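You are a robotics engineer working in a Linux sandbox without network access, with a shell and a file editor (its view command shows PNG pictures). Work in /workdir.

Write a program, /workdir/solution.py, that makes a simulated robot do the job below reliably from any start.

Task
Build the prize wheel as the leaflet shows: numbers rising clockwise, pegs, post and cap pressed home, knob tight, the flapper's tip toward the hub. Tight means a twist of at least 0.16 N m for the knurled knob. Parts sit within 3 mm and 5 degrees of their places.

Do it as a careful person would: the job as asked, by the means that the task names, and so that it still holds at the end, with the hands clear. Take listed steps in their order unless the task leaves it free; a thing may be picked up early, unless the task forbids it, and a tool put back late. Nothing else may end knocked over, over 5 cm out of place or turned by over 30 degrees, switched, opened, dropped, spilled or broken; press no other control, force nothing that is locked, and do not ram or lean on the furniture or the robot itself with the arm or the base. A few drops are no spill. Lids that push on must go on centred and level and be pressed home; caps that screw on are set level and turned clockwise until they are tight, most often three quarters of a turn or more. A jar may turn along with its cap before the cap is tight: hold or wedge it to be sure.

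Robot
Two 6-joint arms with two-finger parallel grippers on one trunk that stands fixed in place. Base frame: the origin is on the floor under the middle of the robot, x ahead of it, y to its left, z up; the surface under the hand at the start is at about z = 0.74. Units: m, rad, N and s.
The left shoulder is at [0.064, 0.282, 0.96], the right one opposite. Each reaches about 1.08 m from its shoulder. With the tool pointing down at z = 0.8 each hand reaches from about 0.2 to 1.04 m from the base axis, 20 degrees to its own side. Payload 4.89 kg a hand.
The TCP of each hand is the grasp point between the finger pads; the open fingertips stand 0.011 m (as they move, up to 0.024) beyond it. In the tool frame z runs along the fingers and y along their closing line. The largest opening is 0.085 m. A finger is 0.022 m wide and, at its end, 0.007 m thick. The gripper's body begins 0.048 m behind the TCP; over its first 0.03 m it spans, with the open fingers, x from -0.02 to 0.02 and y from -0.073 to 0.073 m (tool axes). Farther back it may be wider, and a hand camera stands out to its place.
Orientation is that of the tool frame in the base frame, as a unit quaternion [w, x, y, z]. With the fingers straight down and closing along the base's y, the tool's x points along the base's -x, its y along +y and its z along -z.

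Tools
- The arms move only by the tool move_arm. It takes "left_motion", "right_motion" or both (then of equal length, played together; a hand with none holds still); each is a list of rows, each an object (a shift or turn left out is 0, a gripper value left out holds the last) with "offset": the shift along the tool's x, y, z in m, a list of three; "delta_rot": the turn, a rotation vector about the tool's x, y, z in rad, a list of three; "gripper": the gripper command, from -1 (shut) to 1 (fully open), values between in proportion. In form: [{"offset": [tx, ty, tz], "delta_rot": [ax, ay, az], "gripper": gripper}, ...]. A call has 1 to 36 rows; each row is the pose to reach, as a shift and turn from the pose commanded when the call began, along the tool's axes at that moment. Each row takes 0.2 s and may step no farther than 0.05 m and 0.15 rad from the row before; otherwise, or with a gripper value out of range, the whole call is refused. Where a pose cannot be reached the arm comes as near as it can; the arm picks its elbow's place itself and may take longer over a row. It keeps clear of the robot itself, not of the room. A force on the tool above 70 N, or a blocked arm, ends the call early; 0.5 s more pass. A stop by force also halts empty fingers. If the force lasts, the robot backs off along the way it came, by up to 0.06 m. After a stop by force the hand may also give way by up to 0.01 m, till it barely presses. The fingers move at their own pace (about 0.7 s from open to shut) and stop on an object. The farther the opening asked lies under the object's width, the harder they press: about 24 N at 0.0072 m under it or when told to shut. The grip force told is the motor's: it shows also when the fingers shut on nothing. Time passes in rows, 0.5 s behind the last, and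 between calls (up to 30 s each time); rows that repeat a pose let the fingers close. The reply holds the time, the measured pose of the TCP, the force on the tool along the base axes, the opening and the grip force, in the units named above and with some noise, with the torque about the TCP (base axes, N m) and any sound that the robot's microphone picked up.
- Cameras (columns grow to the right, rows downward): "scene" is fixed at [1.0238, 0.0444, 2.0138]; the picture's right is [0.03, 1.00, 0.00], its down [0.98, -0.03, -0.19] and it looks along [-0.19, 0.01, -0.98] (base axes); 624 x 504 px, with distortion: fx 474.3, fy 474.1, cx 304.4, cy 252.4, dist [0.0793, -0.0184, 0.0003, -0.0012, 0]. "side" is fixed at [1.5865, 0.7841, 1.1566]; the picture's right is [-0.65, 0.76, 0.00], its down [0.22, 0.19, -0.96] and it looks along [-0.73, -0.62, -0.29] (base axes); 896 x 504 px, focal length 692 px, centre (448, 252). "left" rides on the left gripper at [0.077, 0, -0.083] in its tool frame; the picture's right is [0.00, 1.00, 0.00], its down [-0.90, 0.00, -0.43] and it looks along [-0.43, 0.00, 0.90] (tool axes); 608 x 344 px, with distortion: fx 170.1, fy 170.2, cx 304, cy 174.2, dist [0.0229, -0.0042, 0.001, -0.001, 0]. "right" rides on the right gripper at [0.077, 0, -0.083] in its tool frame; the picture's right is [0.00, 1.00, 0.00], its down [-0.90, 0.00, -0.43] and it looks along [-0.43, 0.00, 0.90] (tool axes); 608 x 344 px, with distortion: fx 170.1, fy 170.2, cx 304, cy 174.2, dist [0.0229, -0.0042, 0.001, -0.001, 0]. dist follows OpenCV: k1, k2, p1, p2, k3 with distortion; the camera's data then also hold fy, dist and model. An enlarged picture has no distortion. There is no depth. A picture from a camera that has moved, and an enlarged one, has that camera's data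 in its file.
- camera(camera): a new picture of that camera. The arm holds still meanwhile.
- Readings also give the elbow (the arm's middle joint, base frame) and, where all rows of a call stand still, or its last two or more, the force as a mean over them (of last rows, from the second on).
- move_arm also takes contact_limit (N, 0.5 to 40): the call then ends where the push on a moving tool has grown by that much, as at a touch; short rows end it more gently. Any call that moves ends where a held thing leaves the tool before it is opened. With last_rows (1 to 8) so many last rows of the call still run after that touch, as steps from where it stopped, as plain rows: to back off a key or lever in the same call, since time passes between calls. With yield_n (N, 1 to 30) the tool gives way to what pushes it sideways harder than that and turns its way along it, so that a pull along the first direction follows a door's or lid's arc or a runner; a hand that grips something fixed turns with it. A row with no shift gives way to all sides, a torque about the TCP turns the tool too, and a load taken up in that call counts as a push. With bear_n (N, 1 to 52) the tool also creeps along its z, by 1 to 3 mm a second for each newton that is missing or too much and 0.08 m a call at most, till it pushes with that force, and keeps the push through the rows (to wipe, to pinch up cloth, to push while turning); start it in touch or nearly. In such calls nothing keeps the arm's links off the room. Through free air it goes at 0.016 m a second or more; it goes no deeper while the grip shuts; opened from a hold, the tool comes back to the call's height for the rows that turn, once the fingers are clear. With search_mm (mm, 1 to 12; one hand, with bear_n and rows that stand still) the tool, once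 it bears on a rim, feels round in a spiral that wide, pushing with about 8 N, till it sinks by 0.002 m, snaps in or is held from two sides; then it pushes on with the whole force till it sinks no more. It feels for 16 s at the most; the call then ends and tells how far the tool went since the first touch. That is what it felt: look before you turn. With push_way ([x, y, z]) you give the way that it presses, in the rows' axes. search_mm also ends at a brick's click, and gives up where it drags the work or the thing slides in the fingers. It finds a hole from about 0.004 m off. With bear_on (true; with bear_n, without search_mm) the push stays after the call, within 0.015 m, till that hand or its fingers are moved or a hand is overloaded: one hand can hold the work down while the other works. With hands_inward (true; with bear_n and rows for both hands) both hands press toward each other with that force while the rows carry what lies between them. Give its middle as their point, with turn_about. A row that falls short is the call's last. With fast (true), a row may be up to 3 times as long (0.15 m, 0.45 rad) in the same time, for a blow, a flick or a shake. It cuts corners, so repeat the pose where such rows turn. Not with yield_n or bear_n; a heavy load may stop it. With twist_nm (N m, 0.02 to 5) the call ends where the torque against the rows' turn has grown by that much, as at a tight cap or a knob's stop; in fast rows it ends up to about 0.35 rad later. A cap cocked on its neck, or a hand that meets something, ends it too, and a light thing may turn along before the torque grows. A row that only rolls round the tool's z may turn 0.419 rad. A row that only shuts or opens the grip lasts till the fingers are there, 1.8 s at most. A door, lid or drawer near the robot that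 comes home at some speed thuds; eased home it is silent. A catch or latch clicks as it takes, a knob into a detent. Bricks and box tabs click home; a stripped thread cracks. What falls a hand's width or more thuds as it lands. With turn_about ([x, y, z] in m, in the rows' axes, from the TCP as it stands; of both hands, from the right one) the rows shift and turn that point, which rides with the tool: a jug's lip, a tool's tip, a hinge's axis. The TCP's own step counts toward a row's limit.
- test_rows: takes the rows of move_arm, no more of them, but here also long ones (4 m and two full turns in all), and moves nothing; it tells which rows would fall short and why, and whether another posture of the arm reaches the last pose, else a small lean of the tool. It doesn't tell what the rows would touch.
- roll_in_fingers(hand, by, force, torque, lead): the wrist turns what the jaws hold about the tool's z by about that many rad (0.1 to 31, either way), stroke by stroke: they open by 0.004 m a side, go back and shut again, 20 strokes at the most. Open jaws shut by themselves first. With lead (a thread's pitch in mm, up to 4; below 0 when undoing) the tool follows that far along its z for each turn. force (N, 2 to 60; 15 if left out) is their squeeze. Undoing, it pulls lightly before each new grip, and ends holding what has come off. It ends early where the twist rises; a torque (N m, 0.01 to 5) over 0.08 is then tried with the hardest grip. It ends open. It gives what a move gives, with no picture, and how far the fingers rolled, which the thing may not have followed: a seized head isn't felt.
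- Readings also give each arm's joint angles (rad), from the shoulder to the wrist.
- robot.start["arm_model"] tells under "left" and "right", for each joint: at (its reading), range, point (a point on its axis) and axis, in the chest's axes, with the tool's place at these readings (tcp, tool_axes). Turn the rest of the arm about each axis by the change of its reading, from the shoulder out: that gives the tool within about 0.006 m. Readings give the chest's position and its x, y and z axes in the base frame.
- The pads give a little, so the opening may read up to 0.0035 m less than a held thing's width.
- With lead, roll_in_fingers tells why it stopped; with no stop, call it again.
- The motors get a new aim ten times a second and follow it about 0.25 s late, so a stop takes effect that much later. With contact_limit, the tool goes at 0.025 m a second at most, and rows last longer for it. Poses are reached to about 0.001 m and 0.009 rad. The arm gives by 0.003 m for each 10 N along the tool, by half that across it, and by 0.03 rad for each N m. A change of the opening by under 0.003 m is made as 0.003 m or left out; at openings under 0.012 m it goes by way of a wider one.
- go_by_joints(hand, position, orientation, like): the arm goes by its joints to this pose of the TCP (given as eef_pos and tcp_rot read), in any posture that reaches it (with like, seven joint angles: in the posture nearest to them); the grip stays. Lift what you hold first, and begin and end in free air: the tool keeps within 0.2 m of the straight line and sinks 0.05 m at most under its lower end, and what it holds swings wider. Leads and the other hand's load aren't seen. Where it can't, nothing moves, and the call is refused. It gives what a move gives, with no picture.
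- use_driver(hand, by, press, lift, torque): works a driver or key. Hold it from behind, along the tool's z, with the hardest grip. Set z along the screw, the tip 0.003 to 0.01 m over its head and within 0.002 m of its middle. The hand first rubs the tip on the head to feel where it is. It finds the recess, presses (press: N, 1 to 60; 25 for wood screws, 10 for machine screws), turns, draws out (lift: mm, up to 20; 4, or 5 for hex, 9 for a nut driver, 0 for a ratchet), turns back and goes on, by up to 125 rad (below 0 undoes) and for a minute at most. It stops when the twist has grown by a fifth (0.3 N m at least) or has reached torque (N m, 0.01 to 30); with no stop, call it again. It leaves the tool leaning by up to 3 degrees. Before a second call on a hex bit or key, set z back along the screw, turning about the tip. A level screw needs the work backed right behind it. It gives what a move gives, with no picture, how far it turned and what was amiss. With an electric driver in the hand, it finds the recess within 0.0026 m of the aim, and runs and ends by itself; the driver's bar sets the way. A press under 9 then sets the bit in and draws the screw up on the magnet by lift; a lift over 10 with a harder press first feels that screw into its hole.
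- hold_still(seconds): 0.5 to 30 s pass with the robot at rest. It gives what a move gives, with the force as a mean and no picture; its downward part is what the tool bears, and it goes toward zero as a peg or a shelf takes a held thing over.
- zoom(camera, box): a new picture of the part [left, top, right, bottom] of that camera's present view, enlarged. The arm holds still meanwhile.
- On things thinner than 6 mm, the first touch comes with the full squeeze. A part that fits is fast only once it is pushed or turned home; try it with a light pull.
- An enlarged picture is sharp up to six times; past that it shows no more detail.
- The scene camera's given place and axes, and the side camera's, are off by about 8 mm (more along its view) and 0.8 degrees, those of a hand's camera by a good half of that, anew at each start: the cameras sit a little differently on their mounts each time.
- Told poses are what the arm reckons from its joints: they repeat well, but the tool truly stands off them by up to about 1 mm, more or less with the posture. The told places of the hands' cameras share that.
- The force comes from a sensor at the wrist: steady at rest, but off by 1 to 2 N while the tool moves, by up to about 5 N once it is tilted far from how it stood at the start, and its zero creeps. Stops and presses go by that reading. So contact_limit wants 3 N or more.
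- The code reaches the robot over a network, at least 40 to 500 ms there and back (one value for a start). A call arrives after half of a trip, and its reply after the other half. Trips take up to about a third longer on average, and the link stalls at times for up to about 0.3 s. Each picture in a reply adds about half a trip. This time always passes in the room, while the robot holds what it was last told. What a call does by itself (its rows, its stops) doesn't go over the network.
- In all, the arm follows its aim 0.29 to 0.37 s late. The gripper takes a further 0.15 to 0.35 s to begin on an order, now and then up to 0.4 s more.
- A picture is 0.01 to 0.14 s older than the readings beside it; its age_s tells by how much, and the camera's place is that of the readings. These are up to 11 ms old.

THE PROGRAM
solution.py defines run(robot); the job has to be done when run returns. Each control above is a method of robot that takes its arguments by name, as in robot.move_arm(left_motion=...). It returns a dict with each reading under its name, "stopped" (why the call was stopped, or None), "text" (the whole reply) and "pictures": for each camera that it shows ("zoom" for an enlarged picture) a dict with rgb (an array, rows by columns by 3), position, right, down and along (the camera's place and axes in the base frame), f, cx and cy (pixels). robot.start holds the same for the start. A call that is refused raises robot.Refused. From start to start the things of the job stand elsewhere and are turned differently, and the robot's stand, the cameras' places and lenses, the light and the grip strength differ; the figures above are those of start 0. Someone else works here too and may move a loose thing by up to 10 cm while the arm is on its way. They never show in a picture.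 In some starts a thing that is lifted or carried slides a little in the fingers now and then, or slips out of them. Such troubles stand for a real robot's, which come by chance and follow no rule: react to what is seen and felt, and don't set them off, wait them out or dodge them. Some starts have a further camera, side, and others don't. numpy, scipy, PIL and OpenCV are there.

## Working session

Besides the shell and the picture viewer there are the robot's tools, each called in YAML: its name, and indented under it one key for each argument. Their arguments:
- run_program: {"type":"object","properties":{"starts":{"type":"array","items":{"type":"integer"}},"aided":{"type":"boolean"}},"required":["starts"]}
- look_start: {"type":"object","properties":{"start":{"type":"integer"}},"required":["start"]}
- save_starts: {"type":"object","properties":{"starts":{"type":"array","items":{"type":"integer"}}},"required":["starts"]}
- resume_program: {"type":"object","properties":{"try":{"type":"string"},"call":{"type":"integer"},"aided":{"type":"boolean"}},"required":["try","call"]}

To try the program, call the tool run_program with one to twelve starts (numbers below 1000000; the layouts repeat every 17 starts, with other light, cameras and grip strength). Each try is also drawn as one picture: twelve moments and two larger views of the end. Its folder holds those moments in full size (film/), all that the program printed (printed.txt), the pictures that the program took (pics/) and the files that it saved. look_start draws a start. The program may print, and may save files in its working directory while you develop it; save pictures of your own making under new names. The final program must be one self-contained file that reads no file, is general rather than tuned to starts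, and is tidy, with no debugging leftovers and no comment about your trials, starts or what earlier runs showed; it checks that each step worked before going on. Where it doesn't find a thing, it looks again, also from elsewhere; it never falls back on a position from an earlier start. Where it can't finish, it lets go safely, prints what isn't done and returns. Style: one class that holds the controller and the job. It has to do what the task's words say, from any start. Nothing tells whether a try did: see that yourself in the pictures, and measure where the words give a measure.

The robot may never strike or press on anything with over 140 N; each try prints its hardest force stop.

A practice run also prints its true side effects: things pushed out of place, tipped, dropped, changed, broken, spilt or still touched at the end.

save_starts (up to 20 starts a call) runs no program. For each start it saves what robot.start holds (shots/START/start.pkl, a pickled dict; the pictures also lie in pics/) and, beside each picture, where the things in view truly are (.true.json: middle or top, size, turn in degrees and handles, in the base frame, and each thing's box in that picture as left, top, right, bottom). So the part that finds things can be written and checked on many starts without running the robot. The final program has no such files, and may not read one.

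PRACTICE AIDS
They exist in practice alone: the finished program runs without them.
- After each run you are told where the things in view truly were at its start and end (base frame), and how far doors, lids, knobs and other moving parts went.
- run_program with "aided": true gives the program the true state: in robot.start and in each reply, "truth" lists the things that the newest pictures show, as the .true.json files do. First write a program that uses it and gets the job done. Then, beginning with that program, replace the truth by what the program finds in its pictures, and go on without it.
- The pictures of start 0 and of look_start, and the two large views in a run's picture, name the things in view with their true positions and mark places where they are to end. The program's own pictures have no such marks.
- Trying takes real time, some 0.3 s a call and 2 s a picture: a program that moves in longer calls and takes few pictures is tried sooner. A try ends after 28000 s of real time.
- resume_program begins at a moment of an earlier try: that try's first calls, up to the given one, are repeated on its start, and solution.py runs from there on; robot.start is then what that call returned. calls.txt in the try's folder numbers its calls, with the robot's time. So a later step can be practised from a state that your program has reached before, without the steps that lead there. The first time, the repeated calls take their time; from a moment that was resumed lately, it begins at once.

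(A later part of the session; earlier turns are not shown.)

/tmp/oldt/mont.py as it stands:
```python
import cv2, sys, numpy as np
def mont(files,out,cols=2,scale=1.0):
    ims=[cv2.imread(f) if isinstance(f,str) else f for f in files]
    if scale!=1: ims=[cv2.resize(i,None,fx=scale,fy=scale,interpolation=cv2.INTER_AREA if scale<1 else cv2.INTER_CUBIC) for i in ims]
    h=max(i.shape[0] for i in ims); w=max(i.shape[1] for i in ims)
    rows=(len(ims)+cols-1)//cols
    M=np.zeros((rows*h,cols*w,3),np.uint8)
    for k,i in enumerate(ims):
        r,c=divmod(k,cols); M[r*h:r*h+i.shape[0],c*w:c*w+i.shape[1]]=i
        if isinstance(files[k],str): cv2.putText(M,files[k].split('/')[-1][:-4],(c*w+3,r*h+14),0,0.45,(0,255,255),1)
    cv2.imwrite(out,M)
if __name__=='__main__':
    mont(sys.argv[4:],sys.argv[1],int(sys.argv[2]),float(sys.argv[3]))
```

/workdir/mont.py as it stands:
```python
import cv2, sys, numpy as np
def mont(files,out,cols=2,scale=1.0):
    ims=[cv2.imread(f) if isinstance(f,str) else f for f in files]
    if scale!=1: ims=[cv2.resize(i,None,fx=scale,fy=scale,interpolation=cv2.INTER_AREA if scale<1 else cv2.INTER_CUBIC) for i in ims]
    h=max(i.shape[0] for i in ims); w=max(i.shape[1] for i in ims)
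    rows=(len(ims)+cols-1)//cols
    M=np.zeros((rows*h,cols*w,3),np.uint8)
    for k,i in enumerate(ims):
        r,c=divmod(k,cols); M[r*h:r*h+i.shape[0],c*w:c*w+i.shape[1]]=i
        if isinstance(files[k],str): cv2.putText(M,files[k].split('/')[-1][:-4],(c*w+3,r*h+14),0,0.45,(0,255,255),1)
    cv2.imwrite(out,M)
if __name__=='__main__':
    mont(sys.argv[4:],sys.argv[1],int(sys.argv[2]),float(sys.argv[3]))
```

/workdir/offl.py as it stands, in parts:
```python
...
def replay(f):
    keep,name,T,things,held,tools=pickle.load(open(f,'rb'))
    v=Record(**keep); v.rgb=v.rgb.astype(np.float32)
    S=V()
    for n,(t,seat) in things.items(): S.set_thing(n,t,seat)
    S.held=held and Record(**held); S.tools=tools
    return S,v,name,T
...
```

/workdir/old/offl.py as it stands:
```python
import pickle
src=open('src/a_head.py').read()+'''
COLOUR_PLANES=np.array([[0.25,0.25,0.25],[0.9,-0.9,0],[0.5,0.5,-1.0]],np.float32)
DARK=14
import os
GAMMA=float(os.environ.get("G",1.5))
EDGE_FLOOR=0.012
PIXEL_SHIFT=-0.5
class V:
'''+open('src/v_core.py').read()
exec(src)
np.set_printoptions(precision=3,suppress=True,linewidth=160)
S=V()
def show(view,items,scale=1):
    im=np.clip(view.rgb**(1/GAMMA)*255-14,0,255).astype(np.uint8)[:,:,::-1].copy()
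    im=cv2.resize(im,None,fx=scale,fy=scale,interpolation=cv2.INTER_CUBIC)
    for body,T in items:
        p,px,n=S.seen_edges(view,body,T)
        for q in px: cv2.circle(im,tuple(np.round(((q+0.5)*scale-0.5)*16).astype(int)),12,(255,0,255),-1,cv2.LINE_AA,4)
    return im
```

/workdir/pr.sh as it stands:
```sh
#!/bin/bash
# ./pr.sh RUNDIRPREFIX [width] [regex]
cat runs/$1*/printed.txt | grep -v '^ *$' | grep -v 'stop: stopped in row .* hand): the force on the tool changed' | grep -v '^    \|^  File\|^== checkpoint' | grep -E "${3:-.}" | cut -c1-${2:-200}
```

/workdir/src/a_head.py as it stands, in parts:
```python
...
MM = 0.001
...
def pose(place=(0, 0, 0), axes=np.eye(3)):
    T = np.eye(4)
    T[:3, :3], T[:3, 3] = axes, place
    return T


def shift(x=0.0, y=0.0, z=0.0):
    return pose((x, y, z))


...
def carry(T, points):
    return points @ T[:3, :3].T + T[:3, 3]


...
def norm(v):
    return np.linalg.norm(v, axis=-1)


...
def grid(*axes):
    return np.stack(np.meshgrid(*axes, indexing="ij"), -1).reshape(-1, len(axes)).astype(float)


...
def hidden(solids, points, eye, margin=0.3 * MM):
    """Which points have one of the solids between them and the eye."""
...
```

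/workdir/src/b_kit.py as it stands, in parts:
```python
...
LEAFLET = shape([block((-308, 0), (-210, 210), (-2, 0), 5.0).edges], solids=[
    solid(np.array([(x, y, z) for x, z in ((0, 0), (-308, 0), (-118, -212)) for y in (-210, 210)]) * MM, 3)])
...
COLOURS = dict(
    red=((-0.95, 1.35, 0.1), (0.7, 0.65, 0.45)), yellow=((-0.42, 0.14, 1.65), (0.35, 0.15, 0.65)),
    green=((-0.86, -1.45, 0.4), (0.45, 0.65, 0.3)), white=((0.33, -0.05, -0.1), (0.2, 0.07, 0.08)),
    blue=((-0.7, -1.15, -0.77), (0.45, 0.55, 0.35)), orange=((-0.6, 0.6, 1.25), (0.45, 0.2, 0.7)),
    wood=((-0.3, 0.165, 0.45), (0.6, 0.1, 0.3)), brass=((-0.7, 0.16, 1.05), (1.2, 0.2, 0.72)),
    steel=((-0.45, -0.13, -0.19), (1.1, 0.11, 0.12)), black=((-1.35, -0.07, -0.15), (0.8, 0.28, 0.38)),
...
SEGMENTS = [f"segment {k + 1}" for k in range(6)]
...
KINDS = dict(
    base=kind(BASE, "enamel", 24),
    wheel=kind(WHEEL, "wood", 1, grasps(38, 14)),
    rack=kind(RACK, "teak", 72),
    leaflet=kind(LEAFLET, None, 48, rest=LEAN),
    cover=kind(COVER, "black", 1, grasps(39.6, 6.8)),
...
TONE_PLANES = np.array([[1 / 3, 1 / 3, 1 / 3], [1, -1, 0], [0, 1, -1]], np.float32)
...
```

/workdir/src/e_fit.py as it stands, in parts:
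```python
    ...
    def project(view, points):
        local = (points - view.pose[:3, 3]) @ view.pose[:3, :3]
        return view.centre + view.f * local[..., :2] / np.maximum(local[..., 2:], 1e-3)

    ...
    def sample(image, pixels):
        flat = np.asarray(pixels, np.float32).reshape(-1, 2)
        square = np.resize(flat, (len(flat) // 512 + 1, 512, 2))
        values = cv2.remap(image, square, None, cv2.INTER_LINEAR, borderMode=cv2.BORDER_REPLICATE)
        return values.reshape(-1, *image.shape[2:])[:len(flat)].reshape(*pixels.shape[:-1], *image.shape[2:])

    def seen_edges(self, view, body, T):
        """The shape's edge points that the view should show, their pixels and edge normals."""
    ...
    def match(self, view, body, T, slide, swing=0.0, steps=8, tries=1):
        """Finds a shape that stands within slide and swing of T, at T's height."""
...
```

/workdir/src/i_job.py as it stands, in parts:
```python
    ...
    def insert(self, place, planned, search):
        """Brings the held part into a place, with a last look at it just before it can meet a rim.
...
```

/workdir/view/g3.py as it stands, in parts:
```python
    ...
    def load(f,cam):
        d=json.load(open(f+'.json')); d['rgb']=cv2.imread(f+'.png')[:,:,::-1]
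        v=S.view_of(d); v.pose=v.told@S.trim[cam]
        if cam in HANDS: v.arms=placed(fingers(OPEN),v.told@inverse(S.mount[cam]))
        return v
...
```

```bash
cd /workdir && for s in 184 170 182 176; do echo == $s; ./pr.sh 049_start$s 150 'TEST|atop|Setback|locate|plan|inspect|seek' | tail -38; done
```

```text
== 184
[207 214s] seek ['post', 'flapper', 'peg 4', 'peg 5', 'peg 6'] [0.79 0.11 0.74]
[218 237s] seek ['post', 'flapper', 'peg 4', 'peg 5', 'peg 6'] [ 0.59 -0.09  0.74]
[229 243s] seek ['post', 'flapper', 'peg 4', 'peg 5', 'peg 6'] [ 0.79 -0.29  0.74]
[240 250s] seek ['post', 'flapper', 'peg 4', 'peg 5', 'peg 6'] [ 0.99 -0.09  0.74]
[251 256s] atop post 0.5184 1.073 (559.4 -138.6 14.5 h0.0 t0.0)
[251 256s] atop post 0.5054 1.08 (557.5 -96.0 14.5 h0.0 t0.0)
[251 256s] atop post 0.4724 1.21 (558.4 -123.4 14.5 h0.0 t0.0)
[251 256s] atop post 0.4604 1.049 (559.0 -84.3 14.5 h0.0 t0.0)
[251 256s] atop post 0.451 1.27 (552.0 -61.7 14.5 h0.0 t0.0)
[251 256s] atop flapper 0.6696 1.828 (636.7 1.8 16.5 h85.1 t0.0)
[251 256s] atop flapper 0.6696 1.821 (636.7 1.8 16.5 h85.2 t0.0)
[251 256s] atop flapper 0.2069 1.14 (641.9 37.1 16.5 h-100.6 t0.0)
[251 256s] atop flapper 0.2069 1.134 (641.9 37.1 16.5 h-100.6 t0.0)
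[251 256s] plan flapper right  tilt 0 w21 cost 3.0 turn 0 [0.64 0.18]
[254 272s] locate flapper 0.7122 (629.7 -12.0 16.5 h85.1 t0.0) v013
[254 272s] locate rack 0.3728 (625.1 -71.4 0.0 h89.7 t0.0) v014
Setback: the fingers missed the flapper.
[263 286s] locate leaflet 0.8156 (538.9 -78.1 0.0 h-0.1 t61.0) v015
[273 286s] seek ['post', 'flapper', 'peg 5', 'peg 6'] left
[283 286s] seek ['post', 'flapper', 'peg 5', 'peg 6'] right
[293 286s] seek ['post', 'flapper', 'peg 5', 'peg 6'] [0.79 0.11 0.74]
[304 309s] seek ['post', 'flapper'] [ 0.59 -0.09  0.74]
[315 316s] seek ['post', 'flapper'] [ 0.79 -0.29  0.74]
[326 322s] seek ['post', 'flapper'] [ 0.99 -0.09  0.74]
[337 327s] atop post 0.5631 0.9649 (552.8 -157.4 14.5 h0.0 t0.0)
[337 327s] atop post 0.516 1.078 (559.4 -138.7 14.5 h0.0 t0.0)
[337 327s] atop post 0.5039 1.079 (557.5 -96.0 14.5 h0.0 t0.0)
[337 327s] atop post 0.4729 1.216 (558.4 -123.2 14.5 h0.0 t0.0)
[337 327s] atop post 0.457 1.042 (559.0 -84.3 14.5 h0.0 t0.0)
[337 327s] atop post 0.4522 1.262 (551.9 -61.7 14.5 h0.0 t0.0)
[337 327s] atop flapper 0.6694 1.831 (636.7 1.8 16.5 h85.1 t0.0)
[337 327s] atop flapper 0.6694 1.831 (636.7 1.8 16.5 h85.2 t0.0)
[337 327s] atop flapper 0.2064 1.169 (641.9 37.1 16.5 h-100.7 t0.0)
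[337 327s] atop flapper 0.2064 1.165 (641.8 37.1 16.5 h-100.6 t0.0)
[337 327s] plan flapper right  tilt 0 w21 cost 2.9 turn 0 [ 0.8  -0.46]
[340 342s] locate flapper 0.6379 (629.9 1.5 16.6 h84.7 t0.0) v016
[340 342s] locate rack 0.602 (625.0 -64.6 0.0 h89.7 t0.0) v017
Setback: the fingers missed the flapper.
== 170
[1372 1363s] atop peg 6 0.4455 1.343 (772.4 -40.3 45.5 h148.1 t65.7)
[1372 1363s] atop peg 6 0.4455 1.25 (770.1 -42.8 47.2 h125.9 t60.8)
[1372 1363s] atop peg 6 0.4294 1.341 (723.3 -42.6 60.9 h54.6 t90.0)
[1372 1363s] atop peg 6 0.4294 1.458 (745.7 -10.6 60.9 h-145.1 t90.0)
[1374 1369s] locate peg 6 0.5339 (745.6 -13.4 61.4 h151.3 t112.8) v150
Setback: the peg 6 isn't where it was.
[1377 1376s] locate leaflet 0.8247 (510.4 -20.6 0.2 h0.2 t61.0) v151
[1387 1376s] seek ['peg 5', 'peg 6'] left
[1397 1376s] seek ['peg 5', 'peg 6'] right
[1407 1376s] seek ['peg 5', 'peg 6'] [0.74 0.16 0.74]
[1418 1395s] seek ['peg 5', 'peg 6'] [ 0.54 -0.04  0.74]
[1429 1401s] seek ['peg 5', 'peg 6'] [ 0.74 -0.24  0.74]
[1440 1407s] plan peg 5 right  tilt 35 w10 cost 1.0 turn 0 
[1443 1420s] locate peg 5 0.6894 (341.2 -628.6 24.9 h94.3 t94.9) v152
[1443 1420s] plan peg 5 right  tilt 35 w10 cost 2.8 turn 0 [ 0.39 -0.3 ]
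[1445 1424s] locate peg 5 0.5265 (360.0 -660.3 5.5 h90.8 t90.0) v153
Setback: the peg 5 isn't where it was.
[1449 1431s] locate leaflet 0.8167 (510.4 -20.6 0.2 h0.2 t61.0) v154
[1459 1431s] seek ['peg 5', 'peg 6'] left
[1469 1431s] seek ['peg 5', 'peg 6'] right
[1479 1431s] seek ['peg 5', 'peg 6'] [0.74 0.16 0.74]
[1490 1448s] seek ['peg 6'] [ 0.54 -0.04  0.74]
[1501 1454s] seek ['peg 6'] [ 0.74 -0.24  0.74]
[1512 1461s] seek ['peg 6'] [ 0.94 -0.04  0.74]
[1525 1472s] locate wheel 0.9207 (738.8 -38.0 31.4 h100.5 t0.0) v155
[1526 1472s] inspect peg 6 0.3582 (657.8 -107.3 41.3 h100.5 t0.8) v156 [ 1.36 -2.44  7.87 13.85  0.63 -0.  ]
[1528 1474s] locate wheel 0.8758 (738.7 -39.6 31.4 h100.3 t0.0) v157
[1529 1474s] inspect peg 6 0.1582 (822.0 30.1 34.8 h100.3 t0.6) v158 [-1.03  0.26  1.33  8.02 -5.89 -0.  ]
[1529 1474s] atop peg 6 0.4692 1.204 (760.2 -56.5 60.9 h163.8 t90.0)
[1529 1474s] atop peg 6 0.4692 1.231 (717.6 -43.3 60.9 h-18.3 t90.0)
[1529 1474s] atop peg 6 0.4466 1.436 (749.9 -18.4 62.6 h145.2 t115.1)
[1529 1474s] atop peg 6 0.4466 1.326 (749.7 -15.5 58.8 h163.5 t107.7)
[1529 1474s] atop peg 6 0.4466 1.345 (772.4 -41.2 45.4 h147.5 t67.3)
[1529 1474s] atop peg 6 0.4466 1.48 (772.3 -40.4 46.1 h134.1 t60.8)
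[1529 1474s] atop peg 6 0.4277 1.427 (744.2 -10.6 60.9 h-141.9 t90.0)
[1529 1474s] atop peg 6 0.4277 1.328 (723.1 -43.4 60.9 h57.5 t90.0)
[1531 1479s] locate peg 6 0.4906 (764.8 -0.4 58.2 h-79.8 t85.8) v159
Setback: the peg 6 isn't where it was.
== 182
[701 1066s] seek ['peg 6'] right
[711 1066s] seek ['peg 6'] [0.74 0.11 0.74]
[722 1098s] seek ['peg 6'] [ 0.54 -0.09  0.74]
[733 1109s] seek ['peg 6'] [ 0.74 -0.29  0.74]
[744 1120s] seek ['peg 6'] [ 0.94 -0.09  0.74]
[758 1145s] locate wheel 0.963 (740.3 -90.8 31.7 h70.4 t0.0) v083
[759 1145s] inspect peg 6 0.34 (634.7 -108.6 42.2 h70.4 t0.7) v084 [ 2.57 -1.21  8.54 10.12 -5.37  0.  ]
[761 1149s] locate wheel 0.9091 (740.1 -90.3 31.5 h70.5 t0.0) v085
[762 1149s] inspect peg 6 0.1552 (812.0 -171.7 33.5 h70.5 t0.2) v086 [ 1.98 -0.16  0.08  1.01  2.88  0.  ]
[764 1153s] locate wheel 0.8927 (739.9 -90.4 31.4 h70.4 t0.0) v087
[765 1153s] inspect peg 6 0.3157 (846.6 -72.1 33.5 h70.5 t5.2) v088 [ -1.66   0.33   0.12 -66.52 -60.72   0.  ]
[765 1153s] atop peg 6 0.5054 1.267 (698.1 -39.6 60.3 h131.6 t90.0)
[765 1153s] atop peg 6 0.5054 1.223 (674.6 -12.2 60.3 h-44.9 t90.0)
[765 1153s] atop peg 6 0.4659 1.418 (752.3 -103.4 67.4 h-125.4 t115.0)
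[765 1153s] atop peg 6 0.4659 1.298 (749.7 -106.5 60.9 h81.1 t90.0)
[765 1153s] atop peg 6 0.4659 1.045 (768.8 -59.2 47.6 h-136.5 t65.0)
[765 1153s] atop peg 6 0.4659 1.371 (756.4 -69.4 60.9 h-101.7 t90.0)
[765 1153s] atop peg 6 0.4543 1.222 (712.5 -61.0 60.3 h120.8 t90.0)
[765 1153s] atop peg 6 0.4543 1.198 (692.6 -32.6 60.3 h-53.2 t90.0)
[765 1153s] plan peg 6 left rough tilt -30 w10 cost 3.8 turn 0 [0.63 0.42]
[767 1159s] locate peg 6 0.467 (736.2 -84.0 91.9 h-165.8 t109.5) v089
Setback: the peg 6 isn't where it was.
[772 1169s] locate leaflet 0.9728 (511.1 -70.1 -0.5 h0.1 t61.0) v090
[782 1169s] seek ['peg 6'] left
[792 1169s] seek ['peg 6'] right
[802 1169s] seek ['peg 6'] [0.74 0.11 0.74]
[813 1201s] plan peg 6 right  tilt 45 w10 cost 0.8 turn 0 
[816 1218s] locate peg 6 0.4805 (347.7 -660.6 5.0 h-90.0 t90.0) v091
Setback: the peg 6 isn't where it was.
[820 1224s] locate leaflet 0.978 (511.1 -70.0 -0.5 h0.1 t61.0) v092
[830 1224s] seek ['peg 6'] left
[840 1224s] seek ['peg 6'] right
[850 1224s] seek ['peg 6'] [0.74 0.11 0.74]
[861 1255s] seek ['peg 6'] [ 0.54 -0.09  0.74]
[872 1266s] seek ['peg 6'] [ 0.74 -0.29  0.74]
[883 1276s] plan peg 6 right  tilt 35 w10 cost 1.3 turn 0 
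[886 1294s] locate peg 6 0.3181 (329.3 -673.0 5.1 h-5.8 t90.0) v093
Setback: the peg 6 isn't where it was.
== 176
[535 692s] seek ['peg 5', 'peg 6'] left
[545 692s] plan peg 3 right  tilt 45 w10 cost 0.8 turn 0 
[547 709s] locate peg 3 0.988 (666.7 -98.0 4.7 h92.9 t90.0) v074
[547 709s] locate rack 1 (624.6 -196.7 0.0 h90.0 t0.0) v075
[553 720s] locate wheel 0.8741 (790.4 -139.4 31.9 h22.5 t0.0) v076
[562 732s] locate wheel 0.8507 (790.0 -139.1 32.2 h22.5 t0.0) v078
[563 732s] inspect peg 3 0.9004 (776.1 -248.0 38.6 h22.5 t0.8) v079 [ 0.68  0.02  4.38 -6.93 12.46  0.  ]
[563 732s] plan peg 1 right  tilt 20 w36 cost 2.9 turn 0 [ 0.58 -0.63]
[565 736s] locate peg 1 0.9125 (607.4 39.8 4.8 h157.9 t90.0) v080
[575 757s] plan peg 1 right  tilt 45 w10 cost 0.4 turn 0 
[577 760s] locate peg 1 0.9896 (576.8 -633.0 4.8 h-0.1 t90.0) v081
[584 772s] locate wheel 0.9364 (789.6 -139.4 32.2 h22.3 t0.0) v082
[594 786s] locate wheel 0.933 (789.0 -139.5 32.3 h22.5 t0.0) v084
[595 786s] inspect peg 1 0.8832 (875.9 -206.7 39.3 h22.5 t0.9) v085 [-0.13 -0.26  5.06  4.1  14.42  0.  ]
[597 791s] locate peg 6 0.9877 (767.5 -29.1 4.9 h96.1 t90.0) v086
Setback: no hand can take the peg 5.
[601 798s] locate leaflet 0.985 (560.6 -119.8 0.0 h0.3 t61.0) v087
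[611 798s] seek ['peg 5', 'peg 6'] left
[623 814s] locate peg 5 0.9719 (767.9 -29.4 4.9 h96.4 t90.0) v088
Setback: no hand can take the peg 5.
[627 822s] locate leaflet 0.9907 (560.4 -120.2 0.1 h0.2 t61.0) v089
[637 822s] seek ['peg 5', 'peg 6'] left
[647 822s] plan peg 6 right  tilt 45 w10 cost 2.1 turn 60 
[649 836s] locate wheel 0.9429 (789.4 -139.6 31.7 h21.9 t0.0) v090
Setback: the fingers met something at the wheel.
[655 844s] locate leaflet 0.9849 (560.4 -120.3 0.1 h0.2 t61.0) v091
[665 844s] seek ['peg 5', 'peg 6'] left
[675 844s] seek ['peg 5', 'peg 6'] right
[685 844s] seek ['peg 5', 'peg 6'] [0.79 0.06 0.74]
[696 859s] plan peg 5 right  tilt -45 w10 cost 5.7 turn 0 [ 0.74 -0.47]
[699 872s] locate peg 5 0.3341 (1018.2 -744.8 5.0 h89.2 t90.0) v092
Setback: the peg 5 isn't where it was.
[703 879s] locate leaflet 0.9926 (560.4 -120.2 0.1 h0.2 t61.0) v093
[713 879s] seek ['peg 5', 'peg 6'] left
[723 879s] plan peg 6 right rough tilt 15 w10 cost 5.7 turn 0 [ 0.6  -0.65]
[725 894s] locate peg 6 0.9589 (767.6 -29.0 4.9 h96.4 t90.0) v094
[728 901s] locate peg 6 0.9455 (767.9 -29.3 4.8 h96.2 t90.0) v095
Setback: no hand can take the peg 5.
```

```bash
cd /workdir && ls runs/*/v*_inspect_segment*.pkl | wc -l; ls -d runs/* | wc -l; df -h . | tail -1
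```

```text
1406
149
/dev/vda        252G   32G   50G  39% /
```

```bash
cd /workdir && python3 mont.py /tmp/m.png 2 1 runs/049_start184/v013*.jpg runs/049_start184/v016*.jpg runs/049_start184/v015*.jpg; ./pr.sh 049_start184 150 | head -60
```

```text
[14 21s] calibrate left 0.8848 [791.41 -87.23 744.4 ]
[16 24s] calibrate left 0.9893 [789.84 -84.52 741.11]
[18 28s] calibrate left 0.904 [784.97 -88.93 742.51]
[20 32s] calibrate left 0.9483 [790.1  -92.65 744.22]
[20 32s] adjust left 0.9333 [ 0.84  3.05  5.09  3.67 -1.45  5.61] [789.81 -89.66 740.  ]
[24 44s] calibrate right 0.9609 [791.83 -94.   740.32]
[27 50s] calibrate right 0.8832 [786.29 -89.96 738.95]
[29 54s] calibrate right 0.9371 [791.21 -87.09 738.26]
[31 57s] calibrate right 0.9016 [792.54 -87.22 739.52]
[31 57s] adjust right 0.92 [-3.01  2.84  0.4  -2.47  3.95  2.89] [790.27 -90.44 740.  ]
[34 63s] adjust scene 0.9197 [  2.9   -8.96  -3.41 -11.43   4.33 -12.27] [790.27 -90.44 740.  ]
[44 63s] plan bearing left  tilt 0 w48 cost 0.2 turn 0 
[46 78s] locate bearing 0.836 (872.9 122.2 -0.1 h0.0 t0.0) v001
[48 81s] at grasp [-0.24  0.05 -0.11 -7.94  1.04  0.93] [ 0.4 -0.1 -0.4]
[49 83s] grip 0.0464 0.048 [ 0.4  0.1 -0.4]
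TESTPLAN ['wheel', 'segment 4', 'peg 6', 'peg 1', 'flapper', 'cap', 'cover']
[52 86s] locate base 0.9223 (790.1 -89.8 0.0 h90.0 t0.0) v002
[54 89s] load bearing 0.9218 (790.0 -90.1 92.3 h-44.9 t0.4) v003 [-0.09 -0.06  0.09 -0.13  0.71 -0.48]
[55 93s] down bearing -0.3462 [ 0.1 -0.7  1.5] [-0.27  0.23  7.65 -3.43  0.33  1.71]
[58 96s] locate base 0.9117 (790.0 -89.9 0.2 h90.0 t0.0) v004
[59 96s] inspect bearing 0.8454 (789.7 -89.8 22.1 h90.0 t0.0) v005 [ 0.07  0.26 -0.08  0.    0.    0.  ]
[59 96s] plan peg 2 right  tilt -35 w10 cost 2.9 turn 0 [ 0.68 -0.31]
[62 107s] locate peg 2 0.06794 (993.1 -138.4 5.0 h128.8 t90.0) v006
Setback: the peg 2 isn't where it was.
[65 114s] work base 0.9459 (790.3 -90.4 0.2 h90.0 t0.0)
[66 114s] locate leaflet 0.8411 (562.4 -69.3 -0.1 h0.0 t61.0) v007
[76 114s] plan wheel right  tilt 0 w38 cost 0.2 turn 0 
[78 128s] locate wheel 0.9604 (880.5 -363.2 -0.2 h1.5 t0.0) v008
[80 131s] at grasp [-0.07 -0.4  -0.14  0.26 -1.98  1.06] [0.6 0.2 0.4]
[81 134s] grip 0.0367 0.038 [0.6 0.  0.2]
TESTDROP wheel [-112.85 -174.9 ] [ 677.15 -264.8 ]
[84] heard thud bearing
Setback: the wheel was dropped for a test.
[90 146s] work base 0.9359 (790.3 -90.4 0.2 h90.0 t0.0)
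[91 146s] locate leaflet 0.8132 (538.9 -78.0 -0.0 h-0.0 t61.0) v009
[101 146s] seek ['post', 'flapper', 'peg 5', 'peg 6'] left
[111 146s] seek ['post', 'flapper', 'peg 5', 'peg 6'] right
[121 146s] seek ['post', 'flapper', 'peg 6'] [0.79 0.11 0.74]
[132 168s] seek ['post', 'flapper'] [ 0.59 -0.09  0.74]
[143 175s] seek ['post', 'flapper'] [ 0.79 -0.29  0.74]
[154 180s] seek ['post', 'flapper'] [ 0.99 -0.09  0.74]
[165 186s] atop post 0.5184 1.054 (559.4 -138.5 14.5 h0.0 t0.0)
[165 186s] atop post 0.5076 1.021 (557.5 -97.1 14.5 h0.0 t0.0)
[165 186s] atop post 0.4716 1.273 (558.3 -123.1 14.5 h0.0 t0.0)
[165 186s] atop post 0.4596 1.028 (558.9 -84.2 14.5 h0.0 t0.0)
[165 186s] atop post 0.4506 1.279 (552.0 -61.7 14.5 h0.0 t0.0)
[165 186s] atop flapper 0.6706 1.821 (636.7 1.8 16.5 h85.0 t0.0)
[165 186s] atop flapper 0.6706 1.821 (636.7 1.8 16.5 h85.1 t0.0)
[165 186s] atop flapper 0.2077 1.17 (641.8 37.1 16.5 h-100.5 t0.0)
[165 186s] atop flapper 0.2077 1.171 (641.8 37.0 16.5 h-100.5 t0.0)
[165 186s] plan flapper right  tilt 0 w21 cost 2.6 turn 0 [ 0.52 -0.58]
[168 200s] locate flapper 0.6898 (629.7 -11.9 16.5 h84.7 t0.0) v010
[168 200s] locate rack 0.3956 (625.4 -62.7 0.0 h89.7 t0.0) v011
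[170 204s] at grasp [-0.76 -0.42  0.35 -1.22  4.3  -4.55] [0.1 0.1 0.4]
[171 206s] grip 0 0.021 [-0.2 -0.4  0.5]
Setback: the fingers missed the flapper.
[176 214s] work base 0.9421 (790.3 -90.4 0.2 h90.0 t0.0)
[177 214s] locate leaflet 0.8206 (539.0 -69.4 0.0 h-0.0 t61.0) v012
[187 214s] seek ['post', 'flapper', 'peg 4', 'peg 5', 'peg 6'] left
[197 214s] seek ['post', 'flapper', 'peg 4', 'peg 5', 'peg 6'] right
```

View /tmp/m.png

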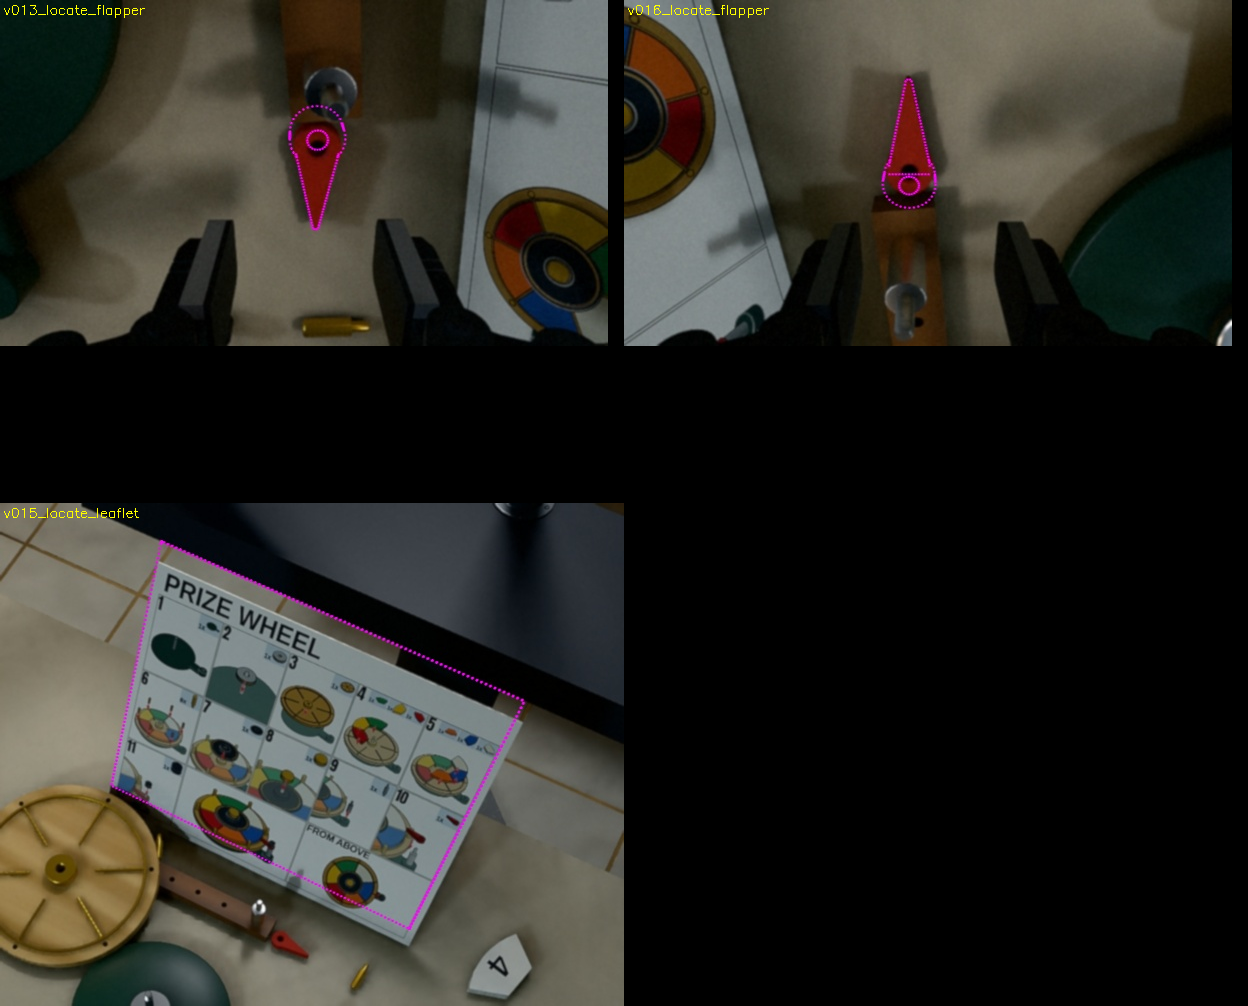

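```bash
cd /workdir && cat > /tmp/c1.py <<'EOF'
import sys; sys.path.insert(0,'/workdir')
from offl import *
out=[]
for f in sorted(glob.glob('runs/*/v*_inspect_segment*.pkl')):
    if int(f.split('/')[1][:3])<30: continue
    try: S,v,name,T=replay(f)
    except Exception as e: continue
    spots=carry(T@shift(z=11*MM), grid((-18,0,18),(-18,18),[0])*MM)
    px=S.project(v,spots); shown=(px>0).all(-1)&(px<v.size).all(-1)&~hidden(v.arms+v.screens,spots,v.pose[:3,3])
    if not shown.any(): print('none',f); continue
    hues=(np.log(S.sample(v.rgb,px))@TONE_PLANES.T)[shown][:,1:]/GAMMA
    m=[]
    for c in (KINDS[name].colour,'wood'):
        e=np.array(COLOURS[c][0][1:]); s=np.clip(hues@e/norm(e)**2,0.3,1.5)
        m.append(np.minimum(norm(hues-s[:,None]*e),1).mean())
    out.append((name,m[0],m[1],shown.sum(),np.median(hues,0),f))
pickle.dump(out,open('/tmp/c1.pkl','wb'))
print(len(out))
for n in SEGMENTS:
    o=sorted([x for x in out if x[0]==n],key=lambda x:x[2]-x[1])
    print(n,len(o),'median',np.median([x[1] for x in o]),np.median([x[2] for x in o]))
    for x in o[:12]: print('   %.2f %.2f %d'%x[1:4],x[4],x[5][5:])
EOF
time python3 /tmp/c1.py
```

```text
1067
segment 1 178 median 0.14220550938137383 1.0
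   0.47 1.00 6 [1.579 0.617] 043_start220/v117_inspect_segment1.pkl
   0.13 0.67 6 [ 0.707 -0.076] 043_start205/v018_inspect_segment1.pkl
   0.16 0.70 6 [ 0.759 -0.086] 049_start174/v019_inspect_segment1.pkl
   0.44 1.00 6 [1.505 0.562] 049_start179/v020_inspect_segment1.pkl
   0.42 1.00 6 [1.601 0.545] 039_start179/v017_inspect_segment1.pkl
   0.11 0.70 6 [ 0.767 -0.063] 042_start188/v013_inspect_segment1.pkl
   0.17 0.76 6 [ 0.814 -0.114] 039_start171/v015_inspect_segment1.pkl
   0.08 0.72 6 [ 0.801 -0.025] 047_start222/v015_inspect_segment1.pkl
   0.23 0.87 6 [ 1.214 -0.187] 043_start208/v016_inspect_segment1.pkl
   0.35 1.00 6 [1.616 0.477] 043_start204/v115_inspect_segment1.pkl
   0.34 1.00 6 [1.572 0.466] 049_start182/v028_inspect_segment1.pkl
   0.16 0.82 6 [ 0.841 -0.091] 039_start174/v018_inspect_segment1.pkl
segment 2 183 median 0.03213499278292877 1.0
   0.21 0.06 6 [0.254 0.501] 049_start180/v020_inspect_segment2.pkl
   0.20 0.06 6 [0.232 0.456] 049_start180/v032_inspect_segment2.pkl
   0.25 0.17 6 [0.23  0.483] 049_start180/v024_inspect_segment2.pkl
   0.25 0.17 6 [0.23  0.495] 049_start180/v028_inspect_segment2.pkl
   0.07 0.54 6 [0.169 1.218] 043_start213/v022_inspect_segment2.pkl
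   0.06 0.54 6 [0.166 1.199] 047_start213/v021_inspect_segment2.pkl
   0.06 0.54 6 [0.165 1.24 ] 049_start171/v021_inspect_segment2.pkl
   0.08 0.66 6 [0.205 1.433] 049_start179/v025_inspect_segment2.pkl
   0.06 0.72 6 [0.18  1.388] 039_start171/v131_inspect_segment2.pkl
   0.04 0.73 6 [0.163 1.402] 043_start206/v024_inspect_segment2.pkl
   0.04 0.74 6 [0.166 1.455] 030_start77/v043_inspect_segment2.pkl
   0.13 0.84 6 [0.262 1.563] 047_start236/v128_inspect_segment2.pkl
segment 3 180 median 0.10448426931524943 1.0
   0.92 0.15 6 [0.225 0.78 ] 049_start174/v034_inspect_segment3.pkl
   0.89 0.14 6 [0.209 0.709] 049_start174/v030_inspect_segment3.pkl
   0.79 0.06 6 [0.214 0.584] 049_start174/v042_inspect_segment3.pkl
   0.90 0.17 6 [0.213 0.74 ] 049_start174/v038_inspect_segment3.pkl
   0.13 0.42 6 [-0.339  0.102] 043_start208/v030_inspect_segment3.pkl
   0.17 0.51 6 [-0.439  0.259] 042_start188/v128_inspect_segment3.pkl
   0.11 0.47 6 [-0.411  0.186] 039_start171/v132_inspect_segment3.pkl
   0.17 0.63 6 [-0.51   0.306] 047_start222/v128_inspect_segment3.pkl
   0.13 0.61 6 [-0.55   0.265] 039_start175/v032_inspect_segment3.pkl
   0.12 0.60 6 [-0.498  0.246] 043_start205/v151_inspect_segment3.pkl
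   0.11 0.59 6 [-0.507  0.24 ] 039_start171/v123_inspect_segment3.pkl
   0.09 0.59 6 [-0.53   0.185] 043_start209/v028_inspect_segment3.pkl
segment 4 173 median 0.04235923922258337 0.15515073302854065
   0.15 0.03 6 [0.042 0.098] 039_start179/v133_inspect_segment4.pkl
   0.14 0.03 6 [0.038 0.101] 039_start179/v124_inspect_segment4.pkl
   0.14 0.08 6 [0.08  0.064] 047_start236/v130_inspect_segment4.pkl
   0.14 0.08 6 [0.081 0.064] 047_start236/v118_inspect_segment4.pkl
   0.12 0.06 6 [0.028 0.075] 043_start204/v127_inspect_segment4.pkl
   0.13 0.08 6 [0.075 0.058] 047_start236/v151_inspect_segment4.pkl
   0.13 0.08 6 [0.077 0.058] 047_start236/v139_inspect_segment4.pkl
   0.13 0.08 6 [0.082 0.054] 042_start181/v129_inspect_segment4.pkl
   0.11 0.07 6 [0.01 0.08] 042_start182/v035_inspect_segment4.pkl
   0.11 0.07 6 [0.023 0.072] 043_start204/v118_inspect_segment4.pkl
   0.11 0.07 6 [0.029 0.066] 043_start204/v032_inspect_segment4.pkl
   0.11 0.07 6 [0.006 0.076] 049_start182/v043_inspect_segment4.pkl
segment 5 177 median 0.14178951224020706 1.0
   1.00 0.04 6 [0.246 0.648] 049_start179/v056_inspect_segment5.pkl
   0.99 0.04 6 [0.235 0.616] 049_start179/v048_inspect_segment5.pkl
   1.00 0.05 6 [0.247 0.667] 049_start179/v052_inspect_segment5.pkl
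   1.00 0.06 6 [0.246 0.673] 049_start179/v044_inspect_segment5.pkl
   0.83 0.05 6 [0.185 0.376] 049_start171/v041_inspect_segment5.pkl
   0.25 0.58 6 [-0.154 -0.375] 042_start178/v042_inspect_segment5.pkl
   0.23 0.58 6 [-0.196 -0.39 ] 039_start171/v116_inspect_segment5.pkl
   0.25 0.62 6 [-0.209 -0.43 ] 047_start222/v121_inspect_segment5.pkl
   0.23 0.61 6 [-0.229 -0.413] 042_start188/v121_inspect_segment5.pkl
   0.24 0.63 6 [-0.216 -0.43 ] 049_start176/v043_inspect_segment5.pkl
   0.24 0.67 6 [-0.242 -0.449] 039_start176/v041_inspect_segment5.pkl
   0.24 0.69 6 [-0.273 -0.489] 030_start74/v037_inspect_segment5.pkl
segment 6 176 median 0.07640017459483328 0.8875691044273176
   0.33 0.35 6 [0.481 0.244] 043_start205/v127_inspect_segment6.pkl
   0.29 0.34 6 [0.525 0.392] 043_start209/v043_inspect_segment6.pkl
   0.26 0.32 6 [0.522 0.451] 039_start175/v063_inspect_segment6.pkl
   0.30 0.37 6 [0.55  0.462] 047_start222/v122_inspect_segment6.pkl
   0.07 0.17 6 [0.239 0.618] 049_start182/v052_inspect_segment6.pkl
   0.07 0.19 6 [0.271 0.713] 049_start182/v056_inspect_segment6.pkl
   0.09 0.22 6 [0.247 0.763] 049_start176/v049_inspect_segment6.pkl
   0.24 0.43 6 [0.596 0.678] 039_start171/v117_inspect_segment6.pkl
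   0.21 0.41 6 [0.596 0.789] 039_start171/v042_inspect_segment6.pkl
   0.24 0.48 6 [0.627 0.727] 043_start213/v047_inspect_segment6.pkl
   0.23 0.48 6 [0.62  0.731] 047_start213/v048_inspect_segment6.pkl
   0.23 0.50 6 [0.629 0.763] 042_start188/v122_inspect_segment6.pkl
real	0m11.785s
user	0m5.382s
sys	0m0.972s
```

```bash
cd /workdir && cat > /tmp/c2.py <<'EOF'
import sys; sys.path.insert(0,'/workdir')
from offl import *
import re
fs=[f for f in sorted(glob.glob('runs/04*/v*_locate_leaflet.pkl'))]
print(len(fs))
seen={}
for f in fs:
    run=f.split('/')[1]
    seen[run]=seen.get(run,0)+1
    if seen[run]>2: continue
    S,v,name,T=replay(f)
    T0=S.things['leaflet'].T
    fits=[S.match(v,LEAFLET,T0,s,2.5/48,tries=4) for s in (15*MM,50*MM,110*MM)]
    if max(norm((a[0]-T0)[:3,3]) for a in fits)>4*MM or fits[0][1]<0.9:
        print(f[5:],' | '.join('%.2f n%d d%.0f'%(s,len(S.seen_edges(v,LEAFLET,t)[0]),norm((t-T0)[:3,3])/MM) for t,s in fits),flush=True)
EOF
timeout 400 python3 /tmp/c2.py
```

```text
258
042_start172/v041_locate_leaflet.pkl 0.99 n384 d2 | 0.99 n384 d2 | 0.79 n384 d6
042_start181/v009_locate_leaflet.pkl 1.00 n384 d5 | 0.96 n384 d4 | 0.95 n384 d4
042_start182/v013_locate_leaflet.pkl 0.98 n384 d3 | 0.98 n384 d3 | 0.78 n384 d8
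042_start182/v025_locate_leaflet.pkl 0.97 n384 d0 | 0.71 n384 d5 | 0.79 n384 d10
042_start184/v057_locate_leaflet.pkl 0.77 n384 d20 | 0.65 n384 d25 | 0.60 n446 d31
042_start184/v060_locate_leaflet.pkl 0.78 n384 d10 | 0.77 n384 d10 | 0.55 n384 d15
043_start206/v013_locate_leaflet.pkl 0.99 n384 d0 | 0.99 n384 d0 | 0.69 n384 d25
043_start206/v031_locate_leaflet.pkl 0.99 n384 d0 | 0.99 n384 d0 | 0.70 n384 d24
043_start208/v047_locate_leaflet.pkl 0.77 n384 d1 | 0.77 n384 d1 | 0.50 n384 d8
043_start208/v088_locate_leaflet.pkl 0.78 n384 d0 | 0.78 n384 d0 | 0.55 n384 d20
043_start210/v039_locate_leaflet.pkl 0.76 n384 d1 | 0.79 n384 d17 | 0.66 n384 d61
043_start210/v096_locate_leaflet.pkl 0.76 n384 d0 | 0.78 n384 d18 | 0.48 n384 d9
043_start219/v031_locate_leaflet.pkl 0.74 n384 d1 | 0.74 n384 d1 | 0.74 n384 d1
043_start219/v040_locate_leaflet.pkl 0.74 n384 d0 | 0.74 n384 d0 | 0.74 n384 d0
047_start231/v007_locate_leaflet.pkl 0.78 n384 d0 | 0.78 n384 d0 | 0.71 n384 d60
047_start231/v019_locate_leaflet.pkl 0.78 n384 d0 | 0.78 n384 d0 | 0.70 n384 d60
047_start233/v002_locate_leaflet.pkl 0.85 n384 d1 | 0.84 n384 d1 | 0.84 n384 d1
047_start236/v031_locate_leaflet.pkl 1.00 n376 d0 | 1.00 n376 d1 | 0.79 n384 d10
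047_start236/v040_locate_leaflet.pkl 1.00 n378 d0 | 1.00 n377 d0 | 0.73 n384 d4
048_start170/v002_locate_leaflet.pkl 0.83 n384 d2 | 0.82 n384 d1 | 0.81 n384 d1
048_start170/v004_locate_leaflet.pkl 0.85 n384 d1 | 0.71 n384 d43 | 0.59 n384 d4
048_start172/v002_locate_leaflet.pkl 0.99 n384 d2 | 0.99 n384 d2 | 0.80 n384 d6
048_start172/v015_locate_leaflet.pkl 0.99 n384 d0 | 0.99 n384 d0 | 0.79 n384 d8
048_start175/v002_locate_leaflet.pkl 0.85 n384 d0 | 0.85 n384 d0 | 0.84 n384 d0
048_start175/v005_locate_leaflet.pkl 0.86 n384 d0 | 0.86 n384 d0 | 0.86 n384 d0
048_start182/v002_locate_leaflet.pkl 0.98 n384 d3 | 0.76 n384 d15 | 0.79 n384 d8
048_start182/v016_locate_leaflet.pkl 0.98 n384 d0 | 0.73 n384 d17 | 0.80 n384 d10
049_start170/v009_locate_leaflet.pkl 0.83 n384 d2 | 0.81 n384 d1 | 0.82 n384 d1
049_start170/v042_locate_leaflet.pkl 0.86 n384 d1 | 0.70 n384 d43 | 0.58 n384 d4
049_start176/v002_locate_leaflet.pkl 0.98 n384 d0 | 0.98 n384 d0 | 0.79 n384 d8
049_start176/v011_locate_leaflet.pkl 0.97 n384 d0 | 0.98 n384 d0 | 0.76 n384 d80
049_start181/v009_locate_leaflet.pkl 1.00 n384 d5 | 0.93 n384 d4 | 0.93 n384 d4
049_start181/v011_locate_leaflet.pkl 0.89 n375 d19 | 0.96 n368 d20 | 0.92 n373 d19
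049_start182/v002_locate_leaflet.pkl 0.98 n384 d3 | 0.76 n384 d16 | 0.79 n384 d8
049_start182/v008_locate_leaflet.pkl 0.98 n384 d0 | 0.74 n384 d17 | 0.78 n384 d10
049_start184/v007_locate_leaflet.pkl 0.83 n384 d1 | 0.84 n384 d1 | 0.70 n446 d26
049_start184/v009_locate_leaflet.pkl 0.84 n384 d0 | 0.81 n446 d25 | 0.73 n446 d26
```

```bash
cd /workdir && python3 mont.py /tmp/m.png 3 0.8 runs/043_start210/v039*.jpg runs/047_start231/v007*.jpg runs/042_start184/v057*.jpg runs/049_start182/v052*.jpg runs/049_start176/v049*.jpg runs/043_start205/v127*.jpg
```

```text
(no output)
```

View /tmp/m.png

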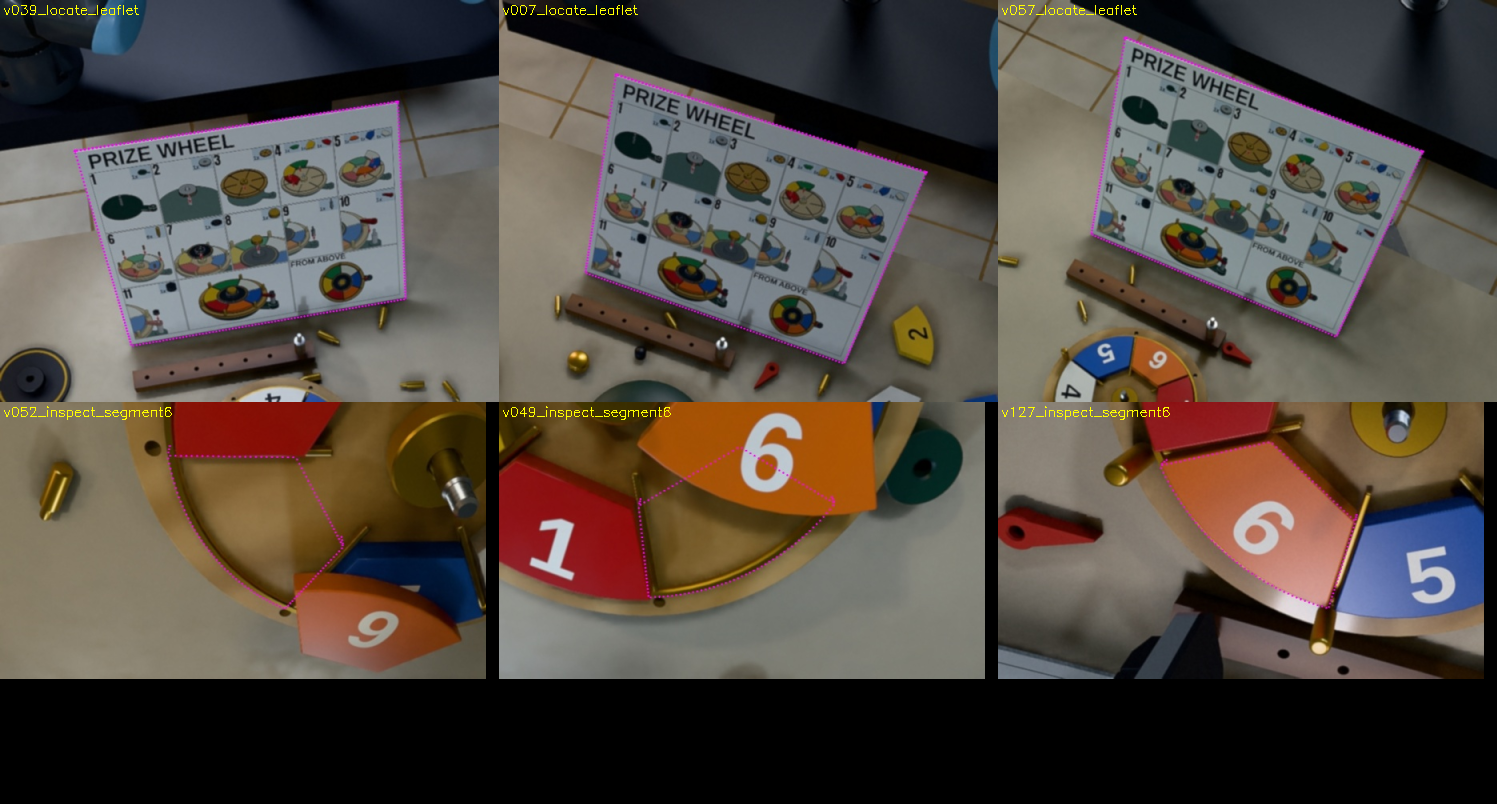

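```bash
cd /workdir && cat > /tmp/c3.py <<'EOF'
import pickle,numpy as np
np.set_printoptions(precision=2,suppress=True)
out=pickle.load(open('/tmp/c1.pkl','rb'))
d=sorted([(np.linalg.norm((x[4]-(0.22,0.6))/(0.13,0.33)),x[0],x[4],x[5]) for x in out],key=lambda e:e[0])
for e in d[:30]: print('%.2f'%e[0],*e[1:])
w=np.array([x[4] for x in out if x[0]=='segment 4']); print(w.min(0),w.max(0),np.median(w,0))
EOF
python3 /tmp/c3.py; cat ed.py
```

```text
0.07 segment 3 [0.21 0.58] runs/049_start174/v042_inspect_segment3.pkl
0.13 segment 5 [0.24 0.62] runs/049_start179/v048_inspect_segment5.pkl
0.16 segment 6 [0.24 0.62] runs/049_start182/v052_inspect_segment6.pkl
0.25 segment 5 [0.25 0.65] runs/049_start179/v056_inspect_segment5.pkl
0.29 segment 5 [0.25 0.67] runs/049_start179/v052_inspect_segment5.pkl
0.30 segment 5 [0.25 0.67] runs/049_start179/v044_inspect_segment5.pkl
0.33 segment 2 [0.23 0.5 ] runs/049_start180/v028_inspect_segment2.pkl
0.34 segment 3 [0.21 0.71] runs/049_start174/v030_inspect_segment3.pkl
0.36 segment 2 [0.23 0.48] runs/049_start180/v024_inspect_segment2.pkl
0.40 segment 2 [0.25 0.5 ] runs/049_start180/v020_inspect_segment2.pkl
0.43 segment 3 [0.21 0.74] runs/049_start174/v038_inspect_segment3.pkl
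0.45 segment 2 [0.23 0.46] runs/049_start180/v032_inspect_segment2.pkl
0.52 segment 6 [0.27 0.71] runs/049_start182/v056_inspect_segment6.pkl
0.54 segment 6 [0.25 0.76] runs/049_start176/v049_inspect_segment6.pkl
0.55 segment 3 [0.23 0.78] runs/049_start174/v034_inspect_segment3.pkl
0.73 segment 5 [0.18 0.38] runs/049_start171/v041_inspect_segment5.pkl
1.86 segment 2 [0.17 1.2 ] runs/047_start213/v021_inspect_segment2.pkl
1.91 segment 2 [0.17 1.22] runs/043_start213/v022_inspect_segment2.pkl
1.94 segment 4 [0.08 0.06] runs/047_start236/v118_inspect_segment4.pkl
1.95 segment 4 [0.08 0.06] runs/047_start236/v130_inspect_segment4.pkl
1.97 segment 4 [0.08 0.05] runs/042_start181/v129_inspect_segment4.pkl
1.98 segment 4 [0.08 0.06] runs/047_start236/v139_inspect_segment4.pkl
1.99 segment 4 [0.08 0.06] runs/047_start236/v151_inspect_segment4.pkl
1.99 segment 2 [0.16 1.24] runs/049_start171/v021_inspect_segment2.pkl
2.01 segment 4 [0.07 0.05] runs/042_start181/v120_inspect_segment4.pkl
2.05 segment 4 [0.04 0.1 ] runs/039_start179/v133_inspect_segment4.pkl
2.06 segment 4 [0.04 0.1 ] runs/039_start179/v124_inspect_segment4.pkl
2.17 segment 4 [0.03 0.07] runs/043_start204/v127_inspect_segment4.pkl
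2.19 segment 4 [0.03 0.07] runs/043_start204/v032_inspect_segment4.pkl
2.20 segment 4 [0.02 0.07] runs/043_start204/v118_inspect_segment4.pkl
[-0.11 -0.07] [0.08 0.1 ] [-0.02 -0.01]
import re
def sub(f,a,b):
    f='/workdir/src/'+f; s=open(f).read(); assert s.count(a)==1,(f,s.count(a),a); open(f,'w').write(s.replace(a,b))
def swap(f,name,new):
    f='/workdir/src/'+f; s=open(f).read()
    m=re.search(r'    def %s\(.*?(?=\n    def |\n    @static|\n    # ---|\n\ndef |\Z)'%name,s,re.S); assert m,name
    open(f,'w').write(s[:m.start()]+new.lstrip('\n')+('\n' if m.end()==len(s) else '')+s[m.end():])
```

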